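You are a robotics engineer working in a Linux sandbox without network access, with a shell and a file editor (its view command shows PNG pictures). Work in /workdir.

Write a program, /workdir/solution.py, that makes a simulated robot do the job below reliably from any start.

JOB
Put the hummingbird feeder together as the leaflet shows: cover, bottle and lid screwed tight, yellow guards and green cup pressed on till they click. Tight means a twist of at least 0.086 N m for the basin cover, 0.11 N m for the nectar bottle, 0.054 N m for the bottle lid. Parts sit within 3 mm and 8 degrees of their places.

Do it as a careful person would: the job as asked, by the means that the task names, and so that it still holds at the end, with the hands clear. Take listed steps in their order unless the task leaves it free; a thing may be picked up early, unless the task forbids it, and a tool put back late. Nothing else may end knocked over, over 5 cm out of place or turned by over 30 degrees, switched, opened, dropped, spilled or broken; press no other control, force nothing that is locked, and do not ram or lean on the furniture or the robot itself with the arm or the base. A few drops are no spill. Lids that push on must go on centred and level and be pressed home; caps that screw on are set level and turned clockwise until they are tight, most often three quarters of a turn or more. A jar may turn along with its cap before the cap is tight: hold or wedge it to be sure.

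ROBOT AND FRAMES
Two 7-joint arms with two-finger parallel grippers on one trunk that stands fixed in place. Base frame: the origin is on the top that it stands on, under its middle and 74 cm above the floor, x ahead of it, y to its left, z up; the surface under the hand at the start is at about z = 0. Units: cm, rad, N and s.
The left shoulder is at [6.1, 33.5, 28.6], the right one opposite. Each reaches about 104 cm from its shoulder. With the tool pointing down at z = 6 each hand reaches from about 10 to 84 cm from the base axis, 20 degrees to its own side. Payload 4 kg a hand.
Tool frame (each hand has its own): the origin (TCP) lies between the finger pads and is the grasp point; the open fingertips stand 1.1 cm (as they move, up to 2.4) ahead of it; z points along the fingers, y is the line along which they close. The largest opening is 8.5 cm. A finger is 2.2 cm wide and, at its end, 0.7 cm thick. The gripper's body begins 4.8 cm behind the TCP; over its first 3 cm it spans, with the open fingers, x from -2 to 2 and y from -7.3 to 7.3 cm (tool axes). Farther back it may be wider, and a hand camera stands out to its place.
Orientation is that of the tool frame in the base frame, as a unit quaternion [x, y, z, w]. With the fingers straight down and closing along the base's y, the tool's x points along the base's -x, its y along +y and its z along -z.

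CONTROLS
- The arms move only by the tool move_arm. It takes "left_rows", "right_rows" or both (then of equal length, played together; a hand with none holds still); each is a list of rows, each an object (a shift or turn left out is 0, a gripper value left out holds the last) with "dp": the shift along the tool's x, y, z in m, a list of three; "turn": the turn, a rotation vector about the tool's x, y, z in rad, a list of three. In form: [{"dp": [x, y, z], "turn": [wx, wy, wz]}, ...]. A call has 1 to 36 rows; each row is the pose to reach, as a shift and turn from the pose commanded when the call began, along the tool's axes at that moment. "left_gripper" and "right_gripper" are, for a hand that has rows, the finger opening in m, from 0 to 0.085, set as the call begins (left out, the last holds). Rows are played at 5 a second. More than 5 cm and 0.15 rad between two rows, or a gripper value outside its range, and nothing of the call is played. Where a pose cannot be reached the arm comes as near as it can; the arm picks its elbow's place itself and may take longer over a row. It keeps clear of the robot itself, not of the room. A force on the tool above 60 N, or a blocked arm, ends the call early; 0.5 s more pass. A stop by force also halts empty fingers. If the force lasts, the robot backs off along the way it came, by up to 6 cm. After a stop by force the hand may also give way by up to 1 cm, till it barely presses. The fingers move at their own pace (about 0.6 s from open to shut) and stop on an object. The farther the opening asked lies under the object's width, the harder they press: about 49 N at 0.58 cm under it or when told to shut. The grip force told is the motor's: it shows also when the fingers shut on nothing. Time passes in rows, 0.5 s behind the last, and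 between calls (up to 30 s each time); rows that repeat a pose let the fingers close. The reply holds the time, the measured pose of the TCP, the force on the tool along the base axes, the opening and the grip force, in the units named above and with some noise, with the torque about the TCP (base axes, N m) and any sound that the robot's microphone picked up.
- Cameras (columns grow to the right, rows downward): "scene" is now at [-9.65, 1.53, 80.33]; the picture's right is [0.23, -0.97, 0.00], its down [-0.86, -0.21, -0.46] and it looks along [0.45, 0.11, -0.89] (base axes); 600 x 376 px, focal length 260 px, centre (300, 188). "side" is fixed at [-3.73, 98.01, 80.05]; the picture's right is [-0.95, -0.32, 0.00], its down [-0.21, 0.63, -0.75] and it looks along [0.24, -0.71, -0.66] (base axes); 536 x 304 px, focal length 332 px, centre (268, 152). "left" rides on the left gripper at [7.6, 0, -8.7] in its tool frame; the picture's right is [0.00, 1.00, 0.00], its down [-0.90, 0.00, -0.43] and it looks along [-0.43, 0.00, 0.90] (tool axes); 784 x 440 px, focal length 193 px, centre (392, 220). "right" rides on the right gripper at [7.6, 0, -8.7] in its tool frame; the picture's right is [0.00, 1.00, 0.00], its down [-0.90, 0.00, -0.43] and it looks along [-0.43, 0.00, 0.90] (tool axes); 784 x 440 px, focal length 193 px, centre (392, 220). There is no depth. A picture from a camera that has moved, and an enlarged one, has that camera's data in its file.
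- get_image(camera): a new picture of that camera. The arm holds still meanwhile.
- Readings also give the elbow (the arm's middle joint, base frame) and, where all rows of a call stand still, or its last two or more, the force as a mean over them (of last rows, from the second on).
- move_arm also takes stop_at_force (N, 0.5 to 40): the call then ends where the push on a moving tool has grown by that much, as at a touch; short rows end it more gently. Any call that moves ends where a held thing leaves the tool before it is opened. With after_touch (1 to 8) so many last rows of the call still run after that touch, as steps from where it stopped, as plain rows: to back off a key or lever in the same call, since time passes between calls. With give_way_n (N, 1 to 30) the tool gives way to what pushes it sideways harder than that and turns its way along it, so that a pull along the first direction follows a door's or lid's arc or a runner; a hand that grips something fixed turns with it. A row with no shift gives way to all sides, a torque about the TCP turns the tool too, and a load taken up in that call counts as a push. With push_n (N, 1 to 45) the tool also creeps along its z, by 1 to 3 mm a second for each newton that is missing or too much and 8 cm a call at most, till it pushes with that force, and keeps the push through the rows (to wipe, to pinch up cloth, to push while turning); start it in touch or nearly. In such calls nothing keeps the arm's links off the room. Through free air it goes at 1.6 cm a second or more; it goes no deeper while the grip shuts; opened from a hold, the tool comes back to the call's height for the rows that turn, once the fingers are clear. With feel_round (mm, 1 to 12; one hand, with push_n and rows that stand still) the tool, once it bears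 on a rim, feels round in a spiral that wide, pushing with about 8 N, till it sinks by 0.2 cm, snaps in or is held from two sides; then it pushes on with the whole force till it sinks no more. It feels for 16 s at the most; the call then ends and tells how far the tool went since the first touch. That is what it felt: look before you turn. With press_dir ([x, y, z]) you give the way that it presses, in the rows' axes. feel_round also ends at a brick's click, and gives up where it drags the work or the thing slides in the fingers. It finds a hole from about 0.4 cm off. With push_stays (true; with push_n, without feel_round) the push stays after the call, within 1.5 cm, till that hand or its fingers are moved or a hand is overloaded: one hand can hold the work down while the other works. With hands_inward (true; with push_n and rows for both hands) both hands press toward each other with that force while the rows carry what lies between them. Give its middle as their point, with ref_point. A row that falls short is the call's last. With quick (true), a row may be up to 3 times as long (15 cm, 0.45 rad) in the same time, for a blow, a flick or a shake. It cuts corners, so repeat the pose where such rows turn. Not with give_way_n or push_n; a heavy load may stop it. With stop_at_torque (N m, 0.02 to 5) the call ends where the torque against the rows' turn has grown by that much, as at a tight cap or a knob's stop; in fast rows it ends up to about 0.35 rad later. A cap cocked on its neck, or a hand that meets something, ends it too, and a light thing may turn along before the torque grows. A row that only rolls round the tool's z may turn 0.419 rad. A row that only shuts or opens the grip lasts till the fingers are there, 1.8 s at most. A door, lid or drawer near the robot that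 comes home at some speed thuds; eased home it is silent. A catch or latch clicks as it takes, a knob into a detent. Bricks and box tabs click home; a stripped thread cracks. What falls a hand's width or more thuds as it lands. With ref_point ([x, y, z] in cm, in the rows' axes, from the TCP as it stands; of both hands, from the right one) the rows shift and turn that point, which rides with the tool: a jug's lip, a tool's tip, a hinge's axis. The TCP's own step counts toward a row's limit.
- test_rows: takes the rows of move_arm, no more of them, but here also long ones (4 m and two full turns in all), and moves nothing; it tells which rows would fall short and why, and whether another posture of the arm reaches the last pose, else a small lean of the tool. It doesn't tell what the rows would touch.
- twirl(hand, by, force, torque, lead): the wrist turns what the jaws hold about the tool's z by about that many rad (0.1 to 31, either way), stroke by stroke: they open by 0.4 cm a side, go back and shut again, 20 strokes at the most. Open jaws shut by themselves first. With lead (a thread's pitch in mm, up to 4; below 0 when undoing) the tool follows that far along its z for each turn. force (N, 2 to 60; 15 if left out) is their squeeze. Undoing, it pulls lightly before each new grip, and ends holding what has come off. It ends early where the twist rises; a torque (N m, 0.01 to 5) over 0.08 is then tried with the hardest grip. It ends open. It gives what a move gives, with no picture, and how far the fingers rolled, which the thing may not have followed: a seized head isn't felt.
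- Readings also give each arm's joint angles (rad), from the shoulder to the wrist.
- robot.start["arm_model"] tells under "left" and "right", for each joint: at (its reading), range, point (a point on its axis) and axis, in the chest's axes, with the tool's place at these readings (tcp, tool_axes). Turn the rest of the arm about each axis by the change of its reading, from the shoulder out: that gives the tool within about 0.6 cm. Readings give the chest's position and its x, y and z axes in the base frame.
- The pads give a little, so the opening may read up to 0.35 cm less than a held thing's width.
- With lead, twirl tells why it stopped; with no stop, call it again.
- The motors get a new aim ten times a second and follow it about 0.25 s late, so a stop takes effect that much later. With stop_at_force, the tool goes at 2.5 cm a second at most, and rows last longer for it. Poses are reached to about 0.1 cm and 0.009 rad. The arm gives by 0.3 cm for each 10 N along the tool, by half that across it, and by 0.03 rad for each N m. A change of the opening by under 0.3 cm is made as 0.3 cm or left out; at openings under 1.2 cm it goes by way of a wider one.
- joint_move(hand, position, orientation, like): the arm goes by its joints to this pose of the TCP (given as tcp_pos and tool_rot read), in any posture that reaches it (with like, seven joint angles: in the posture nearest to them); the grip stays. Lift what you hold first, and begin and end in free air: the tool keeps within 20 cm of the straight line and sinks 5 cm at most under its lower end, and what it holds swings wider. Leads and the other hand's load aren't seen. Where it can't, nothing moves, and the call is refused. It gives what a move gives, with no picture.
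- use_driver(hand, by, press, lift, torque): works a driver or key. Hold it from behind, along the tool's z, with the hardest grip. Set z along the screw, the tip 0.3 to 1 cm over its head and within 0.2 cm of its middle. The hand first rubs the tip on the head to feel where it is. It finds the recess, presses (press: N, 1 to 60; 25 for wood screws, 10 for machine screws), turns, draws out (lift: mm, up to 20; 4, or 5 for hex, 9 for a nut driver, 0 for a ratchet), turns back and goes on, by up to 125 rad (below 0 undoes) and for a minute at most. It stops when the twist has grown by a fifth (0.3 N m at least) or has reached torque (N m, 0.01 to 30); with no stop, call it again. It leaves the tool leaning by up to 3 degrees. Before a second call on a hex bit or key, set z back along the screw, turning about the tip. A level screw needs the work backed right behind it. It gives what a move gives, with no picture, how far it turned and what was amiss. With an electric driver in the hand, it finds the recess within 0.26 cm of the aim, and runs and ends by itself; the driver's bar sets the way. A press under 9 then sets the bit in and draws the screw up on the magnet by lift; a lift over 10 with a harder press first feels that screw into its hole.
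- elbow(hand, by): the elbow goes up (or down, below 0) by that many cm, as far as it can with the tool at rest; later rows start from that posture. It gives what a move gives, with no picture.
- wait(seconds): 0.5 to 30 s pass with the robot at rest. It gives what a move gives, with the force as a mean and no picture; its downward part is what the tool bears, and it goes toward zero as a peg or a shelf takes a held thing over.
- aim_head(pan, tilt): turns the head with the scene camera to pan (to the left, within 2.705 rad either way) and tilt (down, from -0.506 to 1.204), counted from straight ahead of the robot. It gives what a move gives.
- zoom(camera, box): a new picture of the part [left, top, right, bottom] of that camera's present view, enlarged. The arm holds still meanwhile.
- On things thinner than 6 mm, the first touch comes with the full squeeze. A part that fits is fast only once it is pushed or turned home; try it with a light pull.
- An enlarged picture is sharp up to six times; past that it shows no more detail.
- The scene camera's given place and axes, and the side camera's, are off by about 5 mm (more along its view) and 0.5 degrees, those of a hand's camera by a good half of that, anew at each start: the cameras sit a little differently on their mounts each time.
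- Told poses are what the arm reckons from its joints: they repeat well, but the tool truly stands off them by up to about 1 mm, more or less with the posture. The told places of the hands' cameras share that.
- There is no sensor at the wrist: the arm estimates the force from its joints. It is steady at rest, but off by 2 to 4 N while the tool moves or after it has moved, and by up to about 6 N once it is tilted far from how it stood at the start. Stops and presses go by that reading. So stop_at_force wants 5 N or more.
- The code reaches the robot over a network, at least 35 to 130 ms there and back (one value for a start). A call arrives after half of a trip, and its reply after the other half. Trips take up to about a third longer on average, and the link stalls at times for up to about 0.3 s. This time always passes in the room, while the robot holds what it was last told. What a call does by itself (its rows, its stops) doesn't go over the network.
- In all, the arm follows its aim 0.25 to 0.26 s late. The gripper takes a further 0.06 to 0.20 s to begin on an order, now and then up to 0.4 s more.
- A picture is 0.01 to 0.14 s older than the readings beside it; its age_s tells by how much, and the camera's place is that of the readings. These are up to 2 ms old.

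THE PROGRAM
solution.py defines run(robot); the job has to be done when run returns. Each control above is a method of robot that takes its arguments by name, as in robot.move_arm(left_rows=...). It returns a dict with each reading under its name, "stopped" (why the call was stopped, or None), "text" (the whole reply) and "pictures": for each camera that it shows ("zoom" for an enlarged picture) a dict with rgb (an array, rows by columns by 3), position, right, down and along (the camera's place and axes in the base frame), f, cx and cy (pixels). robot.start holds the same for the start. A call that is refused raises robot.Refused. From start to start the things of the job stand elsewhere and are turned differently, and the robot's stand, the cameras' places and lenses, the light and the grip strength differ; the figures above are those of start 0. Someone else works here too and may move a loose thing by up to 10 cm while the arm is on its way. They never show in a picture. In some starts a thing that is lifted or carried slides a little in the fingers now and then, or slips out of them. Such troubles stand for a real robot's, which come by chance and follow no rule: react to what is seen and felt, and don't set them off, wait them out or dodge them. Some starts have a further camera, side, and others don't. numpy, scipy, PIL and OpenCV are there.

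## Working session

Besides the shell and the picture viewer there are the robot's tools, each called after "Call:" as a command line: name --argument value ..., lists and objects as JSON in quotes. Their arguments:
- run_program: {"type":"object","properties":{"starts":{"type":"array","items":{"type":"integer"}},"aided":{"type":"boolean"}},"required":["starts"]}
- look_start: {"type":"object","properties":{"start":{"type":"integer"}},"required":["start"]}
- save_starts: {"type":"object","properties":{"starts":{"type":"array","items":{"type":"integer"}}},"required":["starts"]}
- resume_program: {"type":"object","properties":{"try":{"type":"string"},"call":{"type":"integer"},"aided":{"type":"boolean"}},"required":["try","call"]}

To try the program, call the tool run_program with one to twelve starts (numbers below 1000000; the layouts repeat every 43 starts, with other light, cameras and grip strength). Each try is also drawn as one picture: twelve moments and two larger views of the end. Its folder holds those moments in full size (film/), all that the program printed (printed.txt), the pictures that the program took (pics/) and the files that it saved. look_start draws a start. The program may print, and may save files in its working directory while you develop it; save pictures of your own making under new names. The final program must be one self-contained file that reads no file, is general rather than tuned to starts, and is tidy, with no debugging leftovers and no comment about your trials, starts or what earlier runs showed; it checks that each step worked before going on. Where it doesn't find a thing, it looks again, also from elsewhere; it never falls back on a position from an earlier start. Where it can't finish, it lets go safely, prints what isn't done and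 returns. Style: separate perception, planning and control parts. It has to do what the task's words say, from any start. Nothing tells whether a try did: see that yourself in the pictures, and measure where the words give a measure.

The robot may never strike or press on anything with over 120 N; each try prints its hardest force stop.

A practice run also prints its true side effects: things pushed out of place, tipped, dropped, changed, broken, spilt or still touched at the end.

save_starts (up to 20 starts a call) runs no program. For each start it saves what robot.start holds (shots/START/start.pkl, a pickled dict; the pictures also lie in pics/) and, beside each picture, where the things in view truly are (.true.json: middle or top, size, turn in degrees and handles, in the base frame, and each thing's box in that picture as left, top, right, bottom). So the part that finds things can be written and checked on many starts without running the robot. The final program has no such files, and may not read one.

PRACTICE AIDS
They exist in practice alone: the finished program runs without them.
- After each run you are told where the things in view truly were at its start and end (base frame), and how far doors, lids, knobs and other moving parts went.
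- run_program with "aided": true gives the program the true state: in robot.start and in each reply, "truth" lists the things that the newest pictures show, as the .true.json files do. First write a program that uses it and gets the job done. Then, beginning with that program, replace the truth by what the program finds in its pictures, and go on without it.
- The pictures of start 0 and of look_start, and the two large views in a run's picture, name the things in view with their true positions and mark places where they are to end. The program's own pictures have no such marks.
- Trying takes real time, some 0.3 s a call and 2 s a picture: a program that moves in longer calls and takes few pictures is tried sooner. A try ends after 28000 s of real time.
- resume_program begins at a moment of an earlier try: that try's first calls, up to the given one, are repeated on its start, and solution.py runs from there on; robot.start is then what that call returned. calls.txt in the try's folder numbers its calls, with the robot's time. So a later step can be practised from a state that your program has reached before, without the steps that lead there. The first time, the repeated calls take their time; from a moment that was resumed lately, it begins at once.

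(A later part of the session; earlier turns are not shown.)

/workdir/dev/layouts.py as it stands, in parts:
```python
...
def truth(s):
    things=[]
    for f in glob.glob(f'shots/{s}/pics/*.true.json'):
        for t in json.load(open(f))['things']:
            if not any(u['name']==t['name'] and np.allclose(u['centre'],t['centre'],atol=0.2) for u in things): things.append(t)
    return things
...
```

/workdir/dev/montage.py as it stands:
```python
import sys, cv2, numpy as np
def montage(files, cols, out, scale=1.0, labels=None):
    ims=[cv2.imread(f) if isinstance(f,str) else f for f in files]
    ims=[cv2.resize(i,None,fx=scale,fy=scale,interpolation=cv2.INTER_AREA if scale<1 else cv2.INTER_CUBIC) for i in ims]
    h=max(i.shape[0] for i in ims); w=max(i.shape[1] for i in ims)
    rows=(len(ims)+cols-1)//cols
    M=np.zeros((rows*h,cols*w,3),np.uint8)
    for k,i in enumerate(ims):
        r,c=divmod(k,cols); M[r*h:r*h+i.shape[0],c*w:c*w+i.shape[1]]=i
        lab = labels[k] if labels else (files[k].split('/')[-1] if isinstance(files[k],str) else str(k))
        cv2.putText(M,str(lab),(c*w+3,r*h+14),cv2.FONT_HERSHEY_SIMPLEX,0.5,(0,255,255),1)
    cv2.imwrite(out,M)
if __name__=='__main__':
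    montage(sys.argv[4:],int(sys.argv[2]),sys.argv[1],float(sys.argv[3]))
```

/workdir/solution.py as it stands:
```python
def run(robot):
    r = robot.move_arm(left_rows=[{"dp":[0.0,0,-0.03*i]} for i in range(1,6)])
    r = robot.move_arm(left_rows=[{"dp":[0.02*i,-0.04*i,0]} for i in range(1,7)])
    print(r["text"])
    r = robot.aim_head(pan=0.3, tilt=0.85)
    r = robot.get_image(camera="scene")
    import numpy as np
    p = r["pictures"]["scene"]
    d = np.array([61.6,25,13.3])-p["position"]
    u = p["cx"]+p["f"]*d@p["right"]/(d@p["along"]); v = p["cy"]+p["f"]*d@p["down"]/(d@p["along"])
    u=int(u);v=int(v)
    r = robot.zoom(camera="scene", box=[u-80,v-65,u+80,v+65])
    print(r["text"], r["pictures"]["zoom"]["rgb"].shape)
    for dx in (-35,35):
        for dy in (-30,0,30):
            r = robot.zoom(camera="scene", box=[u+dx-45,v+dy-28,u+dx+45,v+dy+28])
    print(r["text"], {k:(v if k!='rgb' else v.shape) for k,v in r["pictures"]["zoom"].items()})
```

View /workdir/view/m.png

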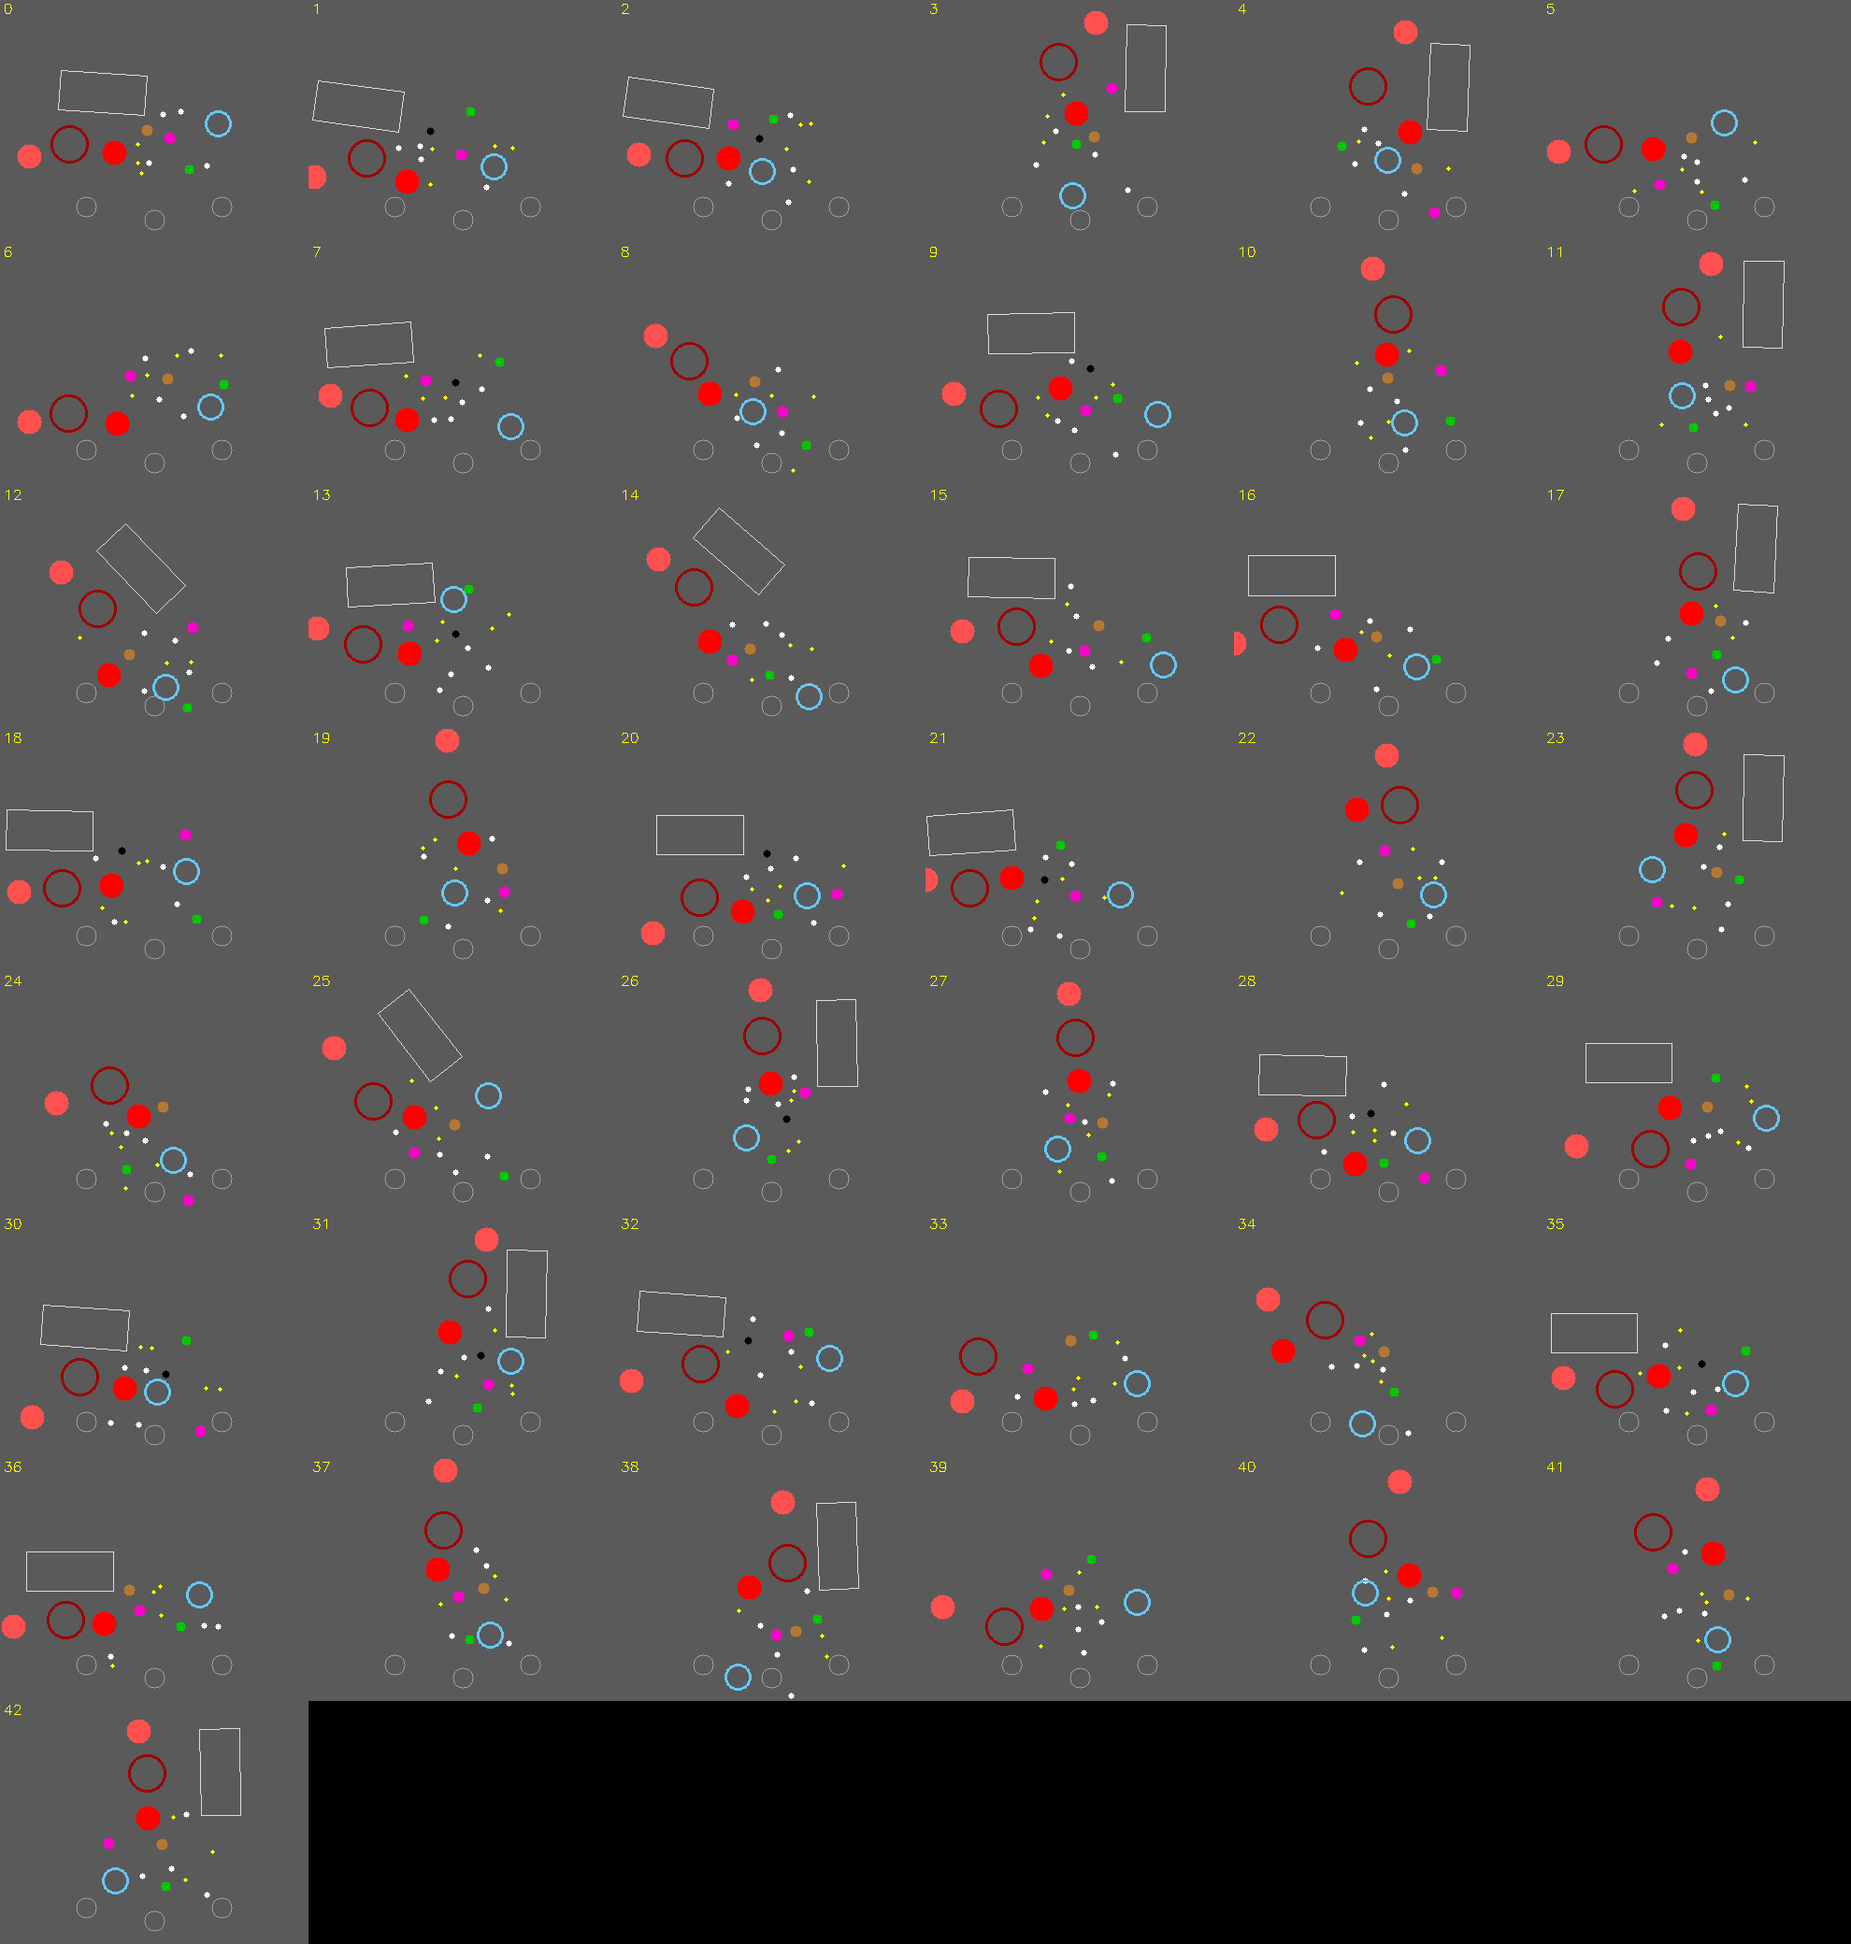

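Call:
run_program --starts '[0]' --aided true

```text
start 0: the program ran to its end; ended at 6 s after 11 calls; force stops 0; side effects: none; picture: runs/004_start0/film.png
truly, at the start (base frame, cm): feeder basin middle [32.6, 19.2, 1.7], turned -111.0 degrees; perch ring middle [36.8, 41.0, 0.5], turned 106.0 degrees; port flower middle [51.0, -4.2, 0.4], turned 167.0 degrees; port flower middle [26.0, -25.6, 0.4], turned -123.0 degrees; port flower middle [52.5, -13.0, 0.4], turned -135.0 degrees; port flower middle [27.4, 2.6, 0.4], turned 2.0 degrees; seal ring middle [43.2, 3.5, 1.5], turned -79.0 degrees; basin cover middle [30.6, 60.6, 1.5], turned 168.0 degrees; bee guard middle [36.5, 8.0, 0.7], turned 98.0 degrees; bee guard middle [22.5, 6.1, 0.7], turned -76.0 degrees; bee guard middle [27.3, 7.9, 0.7], turned 96.0 degrees; nectar bottle middle [46.4, -31.1, 2.6], turned 13.0 degrees; bottle lid middle [39.9, -7.5, 1.2], turned -120.0 degrees; ant moat middle [24.1, -17.0, 2.4], turned 40.0 degrees; drying block middle [43.2, 3.5, 0.7], turned -79.0 degrees; leaflet middle [61.6, 25.0, 13.3], turned -94.0 degrees
truly, at the end (base frame, cm): feeder basin middle [32.6, 19.2, 1.7], turned -111.0 degrees; perch ring middle [36.8, 41.0, 0.5], turned 106.0 degrees; port flower middle [51.0, -4.2, 0.4], turned 167.0 degrees; port flower middle [26.0, -25.6, 0.4], turned -123.0 degrees; port flower middle [52.5, -13.0, 0.4], turned -135.0 degrees; port flower middle [27.4, 2.6, 0.4], turned 2.0 degrees; seal ring middle [43.2, 3.5, 1.5], turned -79.0 degrees; basin cover middle [30.6, 60.6, 1.5], turned 168.0 degrees; bee guard middle [36.5, 8.0, 0.7], turned 98.0 degrees; bee guard middle [13.8, -28.9, 0.7], turned -139.0 degrees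; bee guard middle [22.5, 6.1, 0.7], turned -76.0 degrees; bee guard middle [27.3, 7.9, 0.7], turned 96.0 degrees; nectar bottle middle [46.4, -31.1, 2.6], turned 13.0 degrees; bottle lid middle [39.9, -7.5, 1.2], turned -120.0 degrees; ant moat middle [24.1, -17.0, 2.4], turned 40.0 degrees; drying block middle [43.2, 3.5, 0.7], turned -79.0 degrees
t: 4.1
left_tcp_pos: [32.62, -12.6, 40.84]
left_tool_rot: [0.001, 1.0, 0.0, -0.001]
left_ft_force: [-0.5, -1.0, 1.3]
left_torque: [0.07, -0.06, -0.04]
left_grip_width: 8.51
left_grasp_force: 0.0
left_joint angles: [0.819, 0.614, -0.583, 0.754, 0.335, 1.843, 1.923]
left_elbow: [22.8, 16.0, 63.2]
right_tcp_pos: [50.23, -41.23, 32.86]
right_tool_rot: [0.001, 1.0, 0.0, 0.001]
right_ft_force: [-0.1, 0.0, 0.1]
right_torque: [-0.02, -0.03, 0.01]
right_grip_width: 8.51
right_grasp_force: 0.2
right_joint angles: [0.517, 0.487, 1.152, 1.407, -0.443, 1.525, -2.534]
right_elbow: [24.0, -23.79, 65.49]
left joints allow a turn about the tool's z of: [1.222, -5.411]
chest position: [-0.0, -0.0, 28.58]
chest axes: [[1.0, 0.0, 0.0], [0.0, 1.0, 0.0], [0.0, 0.0, 1.0]]
head pan, tilt: [0.236, 1.093]
2.89 times; it has an f, cx and cy of its own (376, 600, 3)
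6.67 times; it has an f, cx and cy of its own {'position': array([-8.3 ,  2.39, 82.1 ]), 'right': array([ 0.2957, -0.9553,  0.    ]), 'down': array([-0.7176, -0.2221, -0.66  ]), 'along': array([ 0.6305,  0.1952, -0.7512]), 'f': 1730.4, 'cx': 86.7, 'cy': 161.3, 'age_s': 0.042, 'rgb': (376, 600, 3)}
```

```bash
cd /workdir; ls runs/004_start0 runs/004_start0/*/; cat runs/004_start0/calls.txt; python3 dev/montage.py view/m.png 2 1.5 $(ls runs/004_start0/pics/*zoom.png | tail -6 | awk '{a[NR]=$0} END{print a[1],a[4],a[2],a[5],a[3],a[6]}')
```

```text
runs/004_start0:
calls.txt
film
film.png
pics
printed.txt
solution.py

runs/004_start0/film/:
00_0s.png
01_0s.png
02_5s.png
03_5s.png
04_5s.png
05_5s.png
06_6s.png
07_6s.png
08_6s.png
09_6s.png
10_6s.png
11_6s.png

runs/004_start0/pics/:
000_left.json
000_left.png
000_right.json
000_right.png
000_scene.json
000_scene.png
000_side.json
000_side.png
005_scene.json
005_scene.png
006_zoom.json
006_zoom.png
007_zoom.json
007_zoom.png
008_zoom.json
008_zoom.png
009_zoom.json
009_zoom.png
010_zoom.json
010_zoom.png
011_zoom.json
011_zoom.png
012_zoom.json
012_zoom.png
1 1.6 s move_arm
2 4.1 s move_arm
3 5.4 s aim_head
4 5.5 s get_image
5 5.6 s zoom
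6 5.7 s zoom
7 5.8 s zoom
8 5.8 s zoom
9 5.9 s zoom
10 6.0 s zoom
11 6.0 s zoom
```

View /workdir/view/m.png

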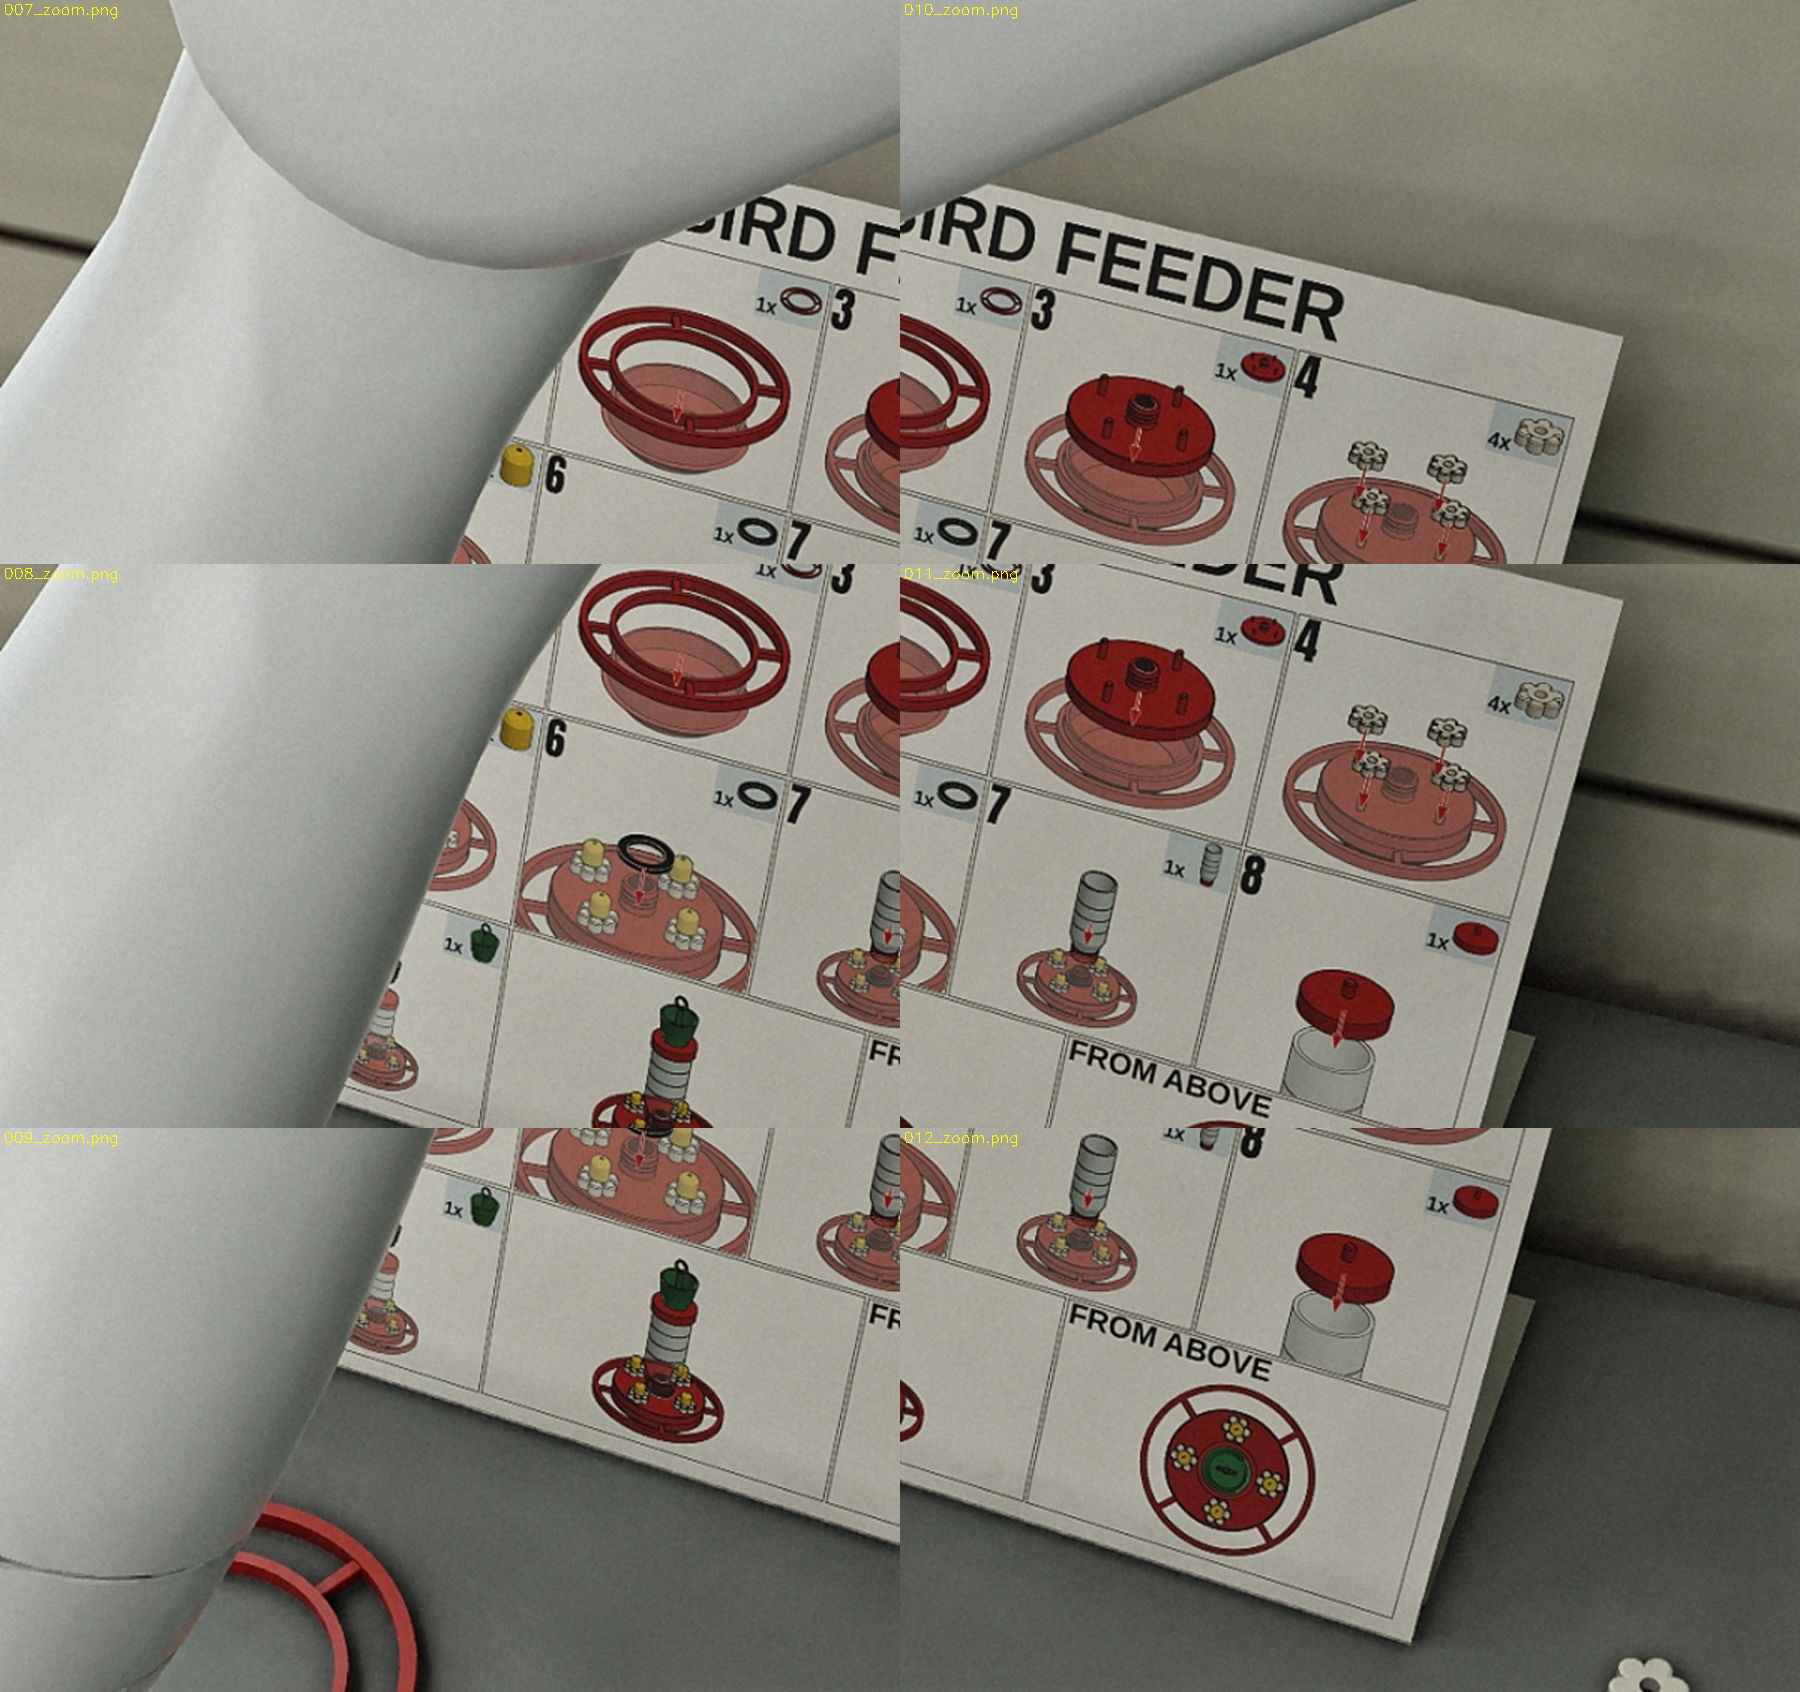

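View /workdir/runs/004_start0/film.png

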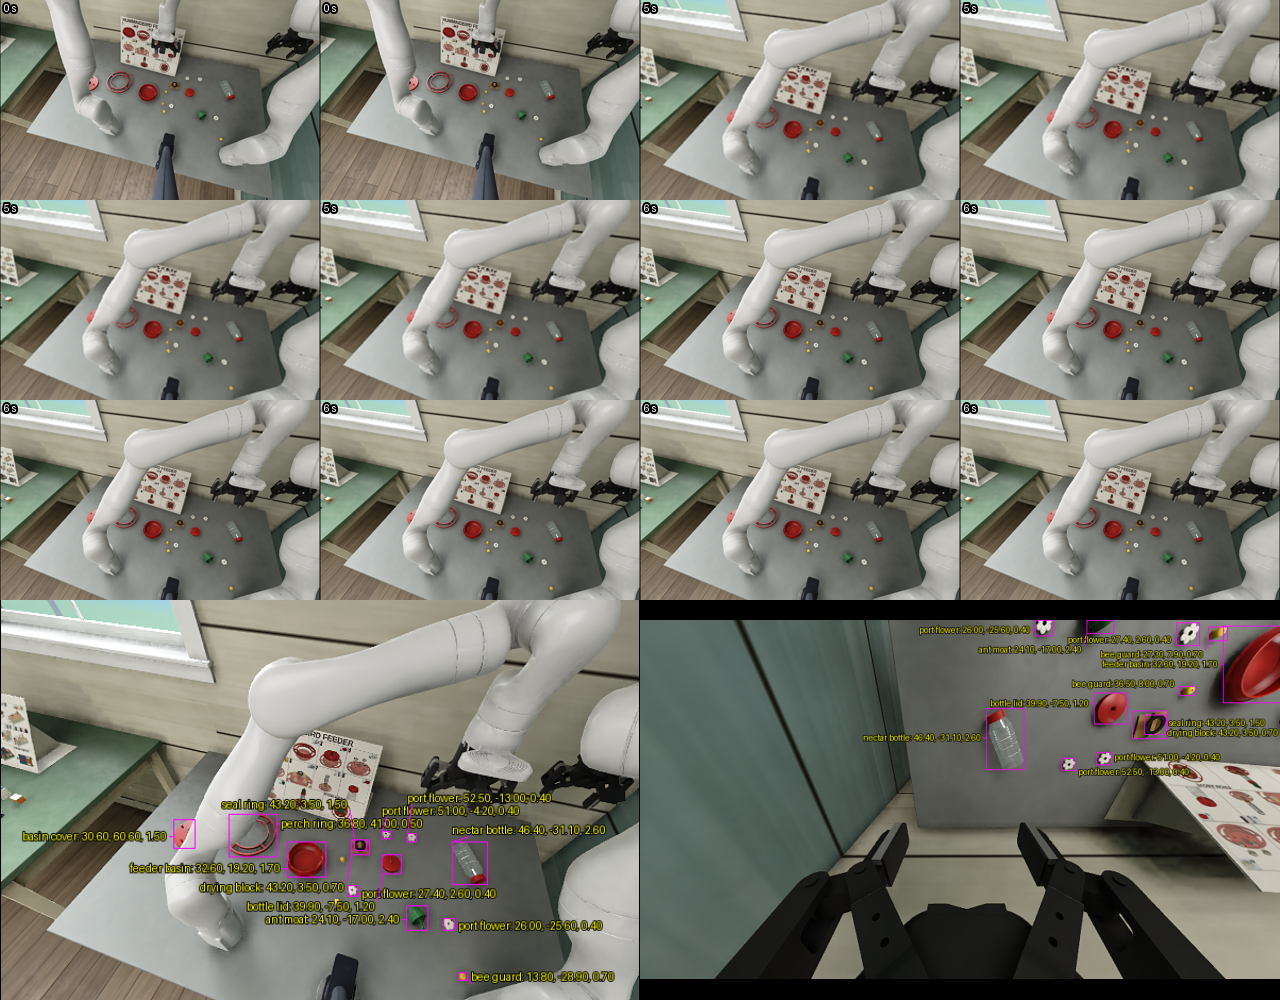

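```bash
cd /workdir
cat > dev/x_base.py <<'EOF'
import numpy as np, pickle
from scipy.spatial.transform import Rotation as Rot
def unit(v):
    v=np.asarray(v,float); return v/np.linalg.norm(v)
def down(yaw, tilt=0.0):
    """tool z down; camera side (tool x) points along yaw; tilt>0 leans the fingers away from camera side"""
    x=np.array([np.cos(yaw),np.sin(yaw),0]); z=np.array([0,0,-1.0]); y=np.cross(z,x)
    R=np.column_stack([x,y,z])
    return R@Rot.from_rotvec([0,-tilt,0]).as_matrix()
class B:
    def __init__(s,robot): s.r=robot; s.last=robot.start; s.log=[]
    def call(s,name,**k):
        s.last=getattr(s.r,name)(**k); return s.last
    def pose(s,h): return np.array(s.last[h+'_tcp_pos']), Rot.from_quat(s.last[h+'_tool_rot']).as_matrix()
    def move(s,h,p,R=None,step=4.0,grip=None,hold=0,**k):
        while True:
            p0,R0=s.pose(h)
            if R is None: R=R0
            d=R0.T@(np.asarray(p)-p0); w=Rot.from_matrix(R0.T@R).as_rotvec()
            n=max(1,int(np.ceil(max(np.linalg.norm(d)/step,np.linalg.norm(w)/0.13))))
            rows=[{'dp':list(d*i/n/100),'turn':list(w*i/n)} for i in range(1,min(n,36-hold)+1)]
            rows+=[rows[-1]]*hold
            a={h+'_rows':rows}
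            if grip is not None: a[h+'_gripper']=grip/100
            r=s.call('move_arm',**a,**k)
            if r['stopped']: print('STOP',r['stopped'])
            if n<=36-hold or r['stopped']: return r
    def grip(s,h,w,n=4):
        return s.call('move_arm',**{h+'_rows':[{}]*n,h+'_gripper':w/100})
    def pic(s,cam): 
        return s.call('get_image',camera=cam)['pictures'][cam]
    def campose(s,h):
        p,R=s.pose(h); c=p+R@[7.6,0,-8.7]
        return dict(position=c,right=R@[0,1,0],down=R@[-.9026,0,-.4305],along=R@[-.4305,0,.9026],f=193,cx=392,cy=220)
    def zoom(s,h,pt,size,cam=None):
        c=cam or s.campose(h); d=np.asarray(pt)-c['position']; z=d@c['along']
        u=c['cx']+c['f']*d@c['right']/z; v=c['cy']+c['f']*d@c['down']/z; r=c['f']*size/2/z
        W,H=2*c['cx'],2*c['cy']
        box=[int(max(0,u-r)),int(max(0,v-r)),int(min(W,u+r)),int(min(H,v+r))]
        return s.call('zoom',camera=h,box=box)['pictures']['zoom']
    def things(s,name): return [t for t in s.last.get('truth',[]) if t['name']==name]
def lookpose(pt,yaw,elev,dist,px=110):
    """tool pose so that camera sees pt at row px, from azimuth yaw and elevation elev"""
    off=np.arctan((220-px)/193.0)-np.arctan2(.4305,.9026)
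    tilt=(np.pi/2-elev)+off
    R=down(yaw,tilt)
    c=np.asarray(pt)+dist*np.array([np.cos(yaw)*np.cos(elev),np.sin(yaw)*np.cos(elev),np.sin(elev)])
    return c-R@[7.6,0,-8.7],R
EOF
cat dev/x_base.py > solution.py; cat >> solution.py <<'EOF'
def run(robot):
    b=B(robot)
    print(robot.start['truth'][:2])
    T={'basin':([32.6,19.2,1.7],15,'left'),'ring':([36.8,41,0.5],20,'left'),'cover':([30.6,60.6,1.5],15,'left'),'guard':([27.3,7.9,0.7],3,'left'),'flower':([27.4,2.6,0.4],4.5,'left'),
       'seal':([43.2,3.5,1.5],9,'right'),'lid':([39.9,-7.5,1.2],8,'right'),'moat':([24.1,-17,2.4],10,'right'),'bottle':([46.4,-31.1,2.6],16,'right')}
    for name,(pt,size,h) in T.items():
        if name=='seal':
            p,R=b.pose('left'); b.move('left',[p[0],p[1],30],down(np.pi)); b.move('left',[30,45,30],down(np.pi))
        yaw={'basin':-np.pi/2,'ring':-np.pi/2,'cover':-np.pi/2,'guard':np.pi/2,'flower':np.pi/2,'seal':-np.pi/2,'lid':-np.pi/2,'moat':-np.pi/2,'bottle':np.pi/2+0.22}[name]
        for elev,dist in ((np.pi/2,20),(np.radians(35),21)):
            p,R=lookpose(pt,yaw if name not in('guard','flower') else np.pi*0.6,elev,dist,px=120)
            try:
                b.move(h,b.pose(h)[0]*[1,1,0]+[0,0,22])
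                r=b.call('joint_move',hand=h,position=list(p*[1,1,0]+[0,0,22]),orientation=list(Rot.from_matrix(R).as_quat()))
                b.move(h,p,R)
                b.zoom(h,pt,size)
                print(name,elev,b.last['t'],np.round(b.pose(h)[0]-p,2),b.last[h+'_joint angles'])
            except robot.Refused as e: print(name,'refused',e)
    print(b.last['text']); print(b.last.keys())
EOF
```

```text
(no output)
```

Call:
run_program --starts '[0]' --aided true

```text
start 0: the program crashed; ended at 6 s after 4 calls; force stops 0; side effects: none; picture: runs/005_start0/film.png
truly, at the start (base frame, cm): feeder basin middle [32.6, 19.2, 1.7], turned -111.0 degrees; perch ring middle [36.8, 41.0, 0.5], turned 106.0 degrees; port flower middle [51.0, -4.2, 0.4], turned 167.0 degrees; port flower middle [26.0, -25.6, 0.4], turned -123.0 degrees; port flower middle [52.5, -13.0, 0.4], turned -135.0 degrees; port flower middle [27.4, 2.6, 0.4], turned 2.0 degrees; seal ring middle [43.2, 3.5, 1.5], turned -79.0 degrees; basin cover middle [30.6, 60.6, 1.5], turned 168.0 degrees; bee guard middle [36.5, 8.0, 0.7], turned 98.0 degrees; bee guard middle [22.5, 6.1, 0.7], turned -76.0 degrees; bee guard middle [27.3, 7.9, 0.7], turned 96.0 degrees; nectar bottle middle [46.4, -31.1, 2.6], turned 13.0 degrees; bottle lid middle [39.9, -7.5, 1.2], turned -120.0 degrees; ant moat middle [24.1, -17.0, 2.4], turned 40.0 degrees; drying block middle [43.2, 3.5, 0.7], turned -79.0 degrees; leaflet middle [61.6, 25.0, 13.3], turned -94.0 degrees
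truly, at the end (base frame, cm): feeder basin middle [32.6, 19.2, 1.7], turned -111.0 degrees; perch ring middle [36.8, 41.0, 0.5], turned 106.0 degrees; port flower middle [51.0, -4.2, 0.4], turned 167.0 degrees; port flower middle [26.0, -25.6, 0.4], turned -123.0 degrees; port flower middle [52.5, -13.0, 0.4], turned -135.0 degrees; port flower middle [27.4, 2.6, 0.4], turned 2.0 degrees; seal ring middle [43.2, 3.5, 1.5], turned -79.0 degrees; basin cover middle [30.6, 60.6, 1.5], turned 168.0 degrees; bee guard middle [36.5, 8.0, 0.7], turned 98.0 degrees; bee guard middle [22.5, 6.1, 0.7], turned -76.0 degrees; bee guard middle [27.3, 7.9, 0.7], turned 96.0 degrees; nectar bottle middle [46.4, -31.1, 2.6], turned 13.0 degrees; bottle lid middle [39.9, -7.5, 1.2], turned -120.0 degrees; ant moat middle [24.1, -17.0, 2.4], turned 40.0 degrees; leaflet middle [61.6, 25.0, 13.3], turned -94.0 degrees; drying block middle [43.2, 3.5, 0.7], turned -79.0 degrees
[{'name': 'feeder basin', 'centre': [32.6, 19.2, 1.7], 'size': [12.4, 12.4, 3.4], 'yaw': -111.0, 'tilt': 0, 'foot_top_z': [0.0, 3.4]}, {'name': 'perch ring', 'centre': [36.8, 41.0, 0.5], 'size': [17.4, 17.4, 1.0], 'yaw': 106.0, 'tilt': 0, 'foot_top_z': [0.0, 1.0]}]
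Traceback (most recent call last):
  File "solution.py", line 65, in run
    print(name,elev,b.last['t'],np.round(b.pose(h)[0]-p,2),b.last[h+'_joint angles'])
                    ~~~~~~^^^^^
KeyError: 't'
```

```bash
cd /workdir; R=$(ls -d runs/* | tail -1); echo $R; python3 dev/montage.py view/m.png 3 0.8 $R/pics/*zoom.png
```

```text
runs/005_start0
```

```bash
cd /workdir; python3 - <<'EOF'
for f in ('dev/x_base.py','solution.py'):
    s=open(f).read()
    s=s.replace("s.last=getattr(s.r,name)(**k); return s.last","r=getattr(s.r,name)(**k); s.last={**s.last,**r}; return r")
    open(f,'w').write(s)
EOF
```

```text
(no output)
```

Call:
run_program --starts '[0]' --aided true

```text
start 0: the program ran to its end; ended at 124 s after 70 calls; force stops 0; side effects: none; picture: runs/006_start0/film.png
truly, at the start (base frame, cm): feeder basin middle [32.6, 19.2, 1.7], turned -111.0 degrees; perch ring middle [36.8, 41.0, 0.5], turned 106.0 degrees; port flower middle [51.0, -4.2, 0.4], turned 167.0 degrees; port flower middle [26.0, -25.6, 0.4], turned -123.0 degrees; port flower middle [52.5, -13.0, 0.4], turned -135.0 degrees; port flower middle [27.4, 2.6, 0.4], turned 2.0 degrees; seal ring middle [43.2, 3.5, 1.5], turned -79.0 degrees; basin cover middle [30.6, 60.6, 1.5], turned 168.0 degrees; bee guard middle [36.5, 8.0, 0.7], turned 98.0 degrees; bee guard middle [22.5, 6.1, 0.7], turned -76.0 degrees; bee guard middle [27.3, 7.9, 0.7], turned 96.0 degrees; nectar bottle middle [46.4, -31.1, 2.6], turned 13.0 degrees; bottle lid middle [39.9, -7.5, 1.2], turned -120.0 degrees; ant moat middle [24.1, -17.0, 2.4], turned 40.0 degrees; drying block middle [43.2, 3.5, 0.7], turned -79.0 degrees; leaflet middle [61.6, 25.0, 13.3], turned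 -94.0 degrees
truly, at the end (base frame, cm): feeder basin middle [32.6, 19.2, 1.7], turned -111.0 degrees; perch ring middle [36.8, 41.0, 0.5], turned 106.0 degrees; port flower middle [51.0, -4.2, 0.4], turned 167.0 degrees; port flower middle [26.0, -25.6, 0.4], turned -123.0 degrees; port flower middle [52.5, -13.0, 0.4], turned -135.0 degrees; port flower middle [27.4, 2.6, 0.4], turned 2.0 degrees; seal ring middle [43.2, 3.5, 1.5], turned -79.0 degrees; basin cover middle [30.6, 60.6, 1.5], turned 168.0 degrees; bee guard middle [36.5, 8.0, 0.7], turned 98.0 degrees; bee guard middle [22.5, 6.1, 0.7], turned -76.0 degrees; bee guard middle [27.3, 7.9, 0.7], turned 96.0 degrees; nectar bottle middle [46.4, -31.1, 2.6], turned 13.0 degrees; bottle lid middle [39.9, -7.5, 1.2], turned -120.0 degrees; ant moat middle [24.1, -17.0, 2.4], turned 40.0 degrees; drying block middle [43.2, 3.5, 0.7], turned -79.0 degrees; leaflet middle [61.6, 25.0, 13.3], turned -94.0 degrees
8, 2.475, 0.225, 0.126, 1.442]
guard 1.5707963267948966 54.6 [ 0.07  0.06 -0.04] [1.585, 0.59, 0.951, 1.984, -0.66, 0.866, -2.159]
guard refused it found no way there; nothing moved
flower 1.5707963267948966 59.0 [-0.06  0.01 -0.01] [1.597, 0.677, 0.923, 1.836, -0.686, 0.949, -2.253]
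flower refused it found no way there; nothing moved
seal 1.5707963267948966 72.6 [-0.1   0.09  0.08] [1.086, 0.791, 0.429, 1.304, -0.367, 1.094, -2.18]
seal 0.6108652381980153 81.3 [0.02 0.01 0.07] [-0.209, 0.742, -0.473, 2.091, -1.323, 0.695, -0.501]
lid 1.5707963267948966 88.2 [ 0.07 -0.09 -0.07] [1.086, 0.604, 0.499, 1.714, -0.387, 0.897, -1.997]
lid 0.6108652381980153 96.5 [-0.02  0.02 -0.02] [-0.323, 0.67, -0.19, 2.197, -1.173, 0.96, -0.368]
moat 1.5707963267948966 102.4 [ 0.03 -0.09  0.02] [-1.274, -0.784, -1.529, 2.211, -0.908, 1.166, -1.349]
moat 0.6108652381980153 108.4 [-0.01  0.01  0.  ] [-1.168, 0.656, -0.614, 2.515, -0.651, 0.78, -0.387]
bottle 1.5707963267948966 117.4 [ 0.09 -0.1   0.07] [-0.726, 0.667, -0.941, 1.815, 0.675, 1.004, 1.292]
bottle 0.6108652381980153 123.8 [ 0.04  0.03 -0.06] [0.599, 0.791, -0.271, 1.765, 0.923, 1.501, 0.408]
2.65 times; it has an f, cx and cy of its own
dict_keys(['stopped', 'text', 't', 'left_tcp_pos', 'left_tool_rot', 'left_ft_force', 'left_torque', 'left_grip_width', 'left_grasp_force', 'left_joint angles', 'left_elbow', 'right_tcp_pos', 'right_tool_rot', 'right_ft_force', 'right_torque', 'right_grip_width', 'right_grasp_force', 'right_joint angles', 'right_elbow', 'chest position', 'chest axes', 'head pan, tilt', 'truth', 'pictures', 'arm_model', "left joints allow a turn about the tool's z of", '2.70 times; it has an f, cx and cy of its own', '2.82 times; it has an f, cx and cy of its own', '2.02 times; it has an f, cx and cy of its own', '2.11 times; it has an f, cx and cy of its own', '2.84 times; it has an f, cx and cy of its own', '13.33 times; it has an f, cx and cy of its own', '8.98 times; it has an f, cx and cy of its own', 'left hand out of reach, approached as far as the arm can', "right joints allow a turn about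 the tool's z of", '4.49 times; it has an f, cx and cy of its own', '4.73 times; it has an f, cx and cy of its own', '5.06 times; it has an f, cx and cy of its own', '5.30 times; it has an f, cx and cy of its own', '4.11 times; it has an f, cx and cy of its own', '4.27 times; it has an f, cx and cy of its own', '2.53 times; it has an f, cx and cy of its own', '2.65 times; it has an f, cx and cy of its own'])
```

```bash
cd /workdir; R=$(ls -d runs/* | tail -1); echo $R; python3 dev/montage.py view/m.png 3 0.8 $R/pics/*zoom.png
```

```text
runs/006_start0
```

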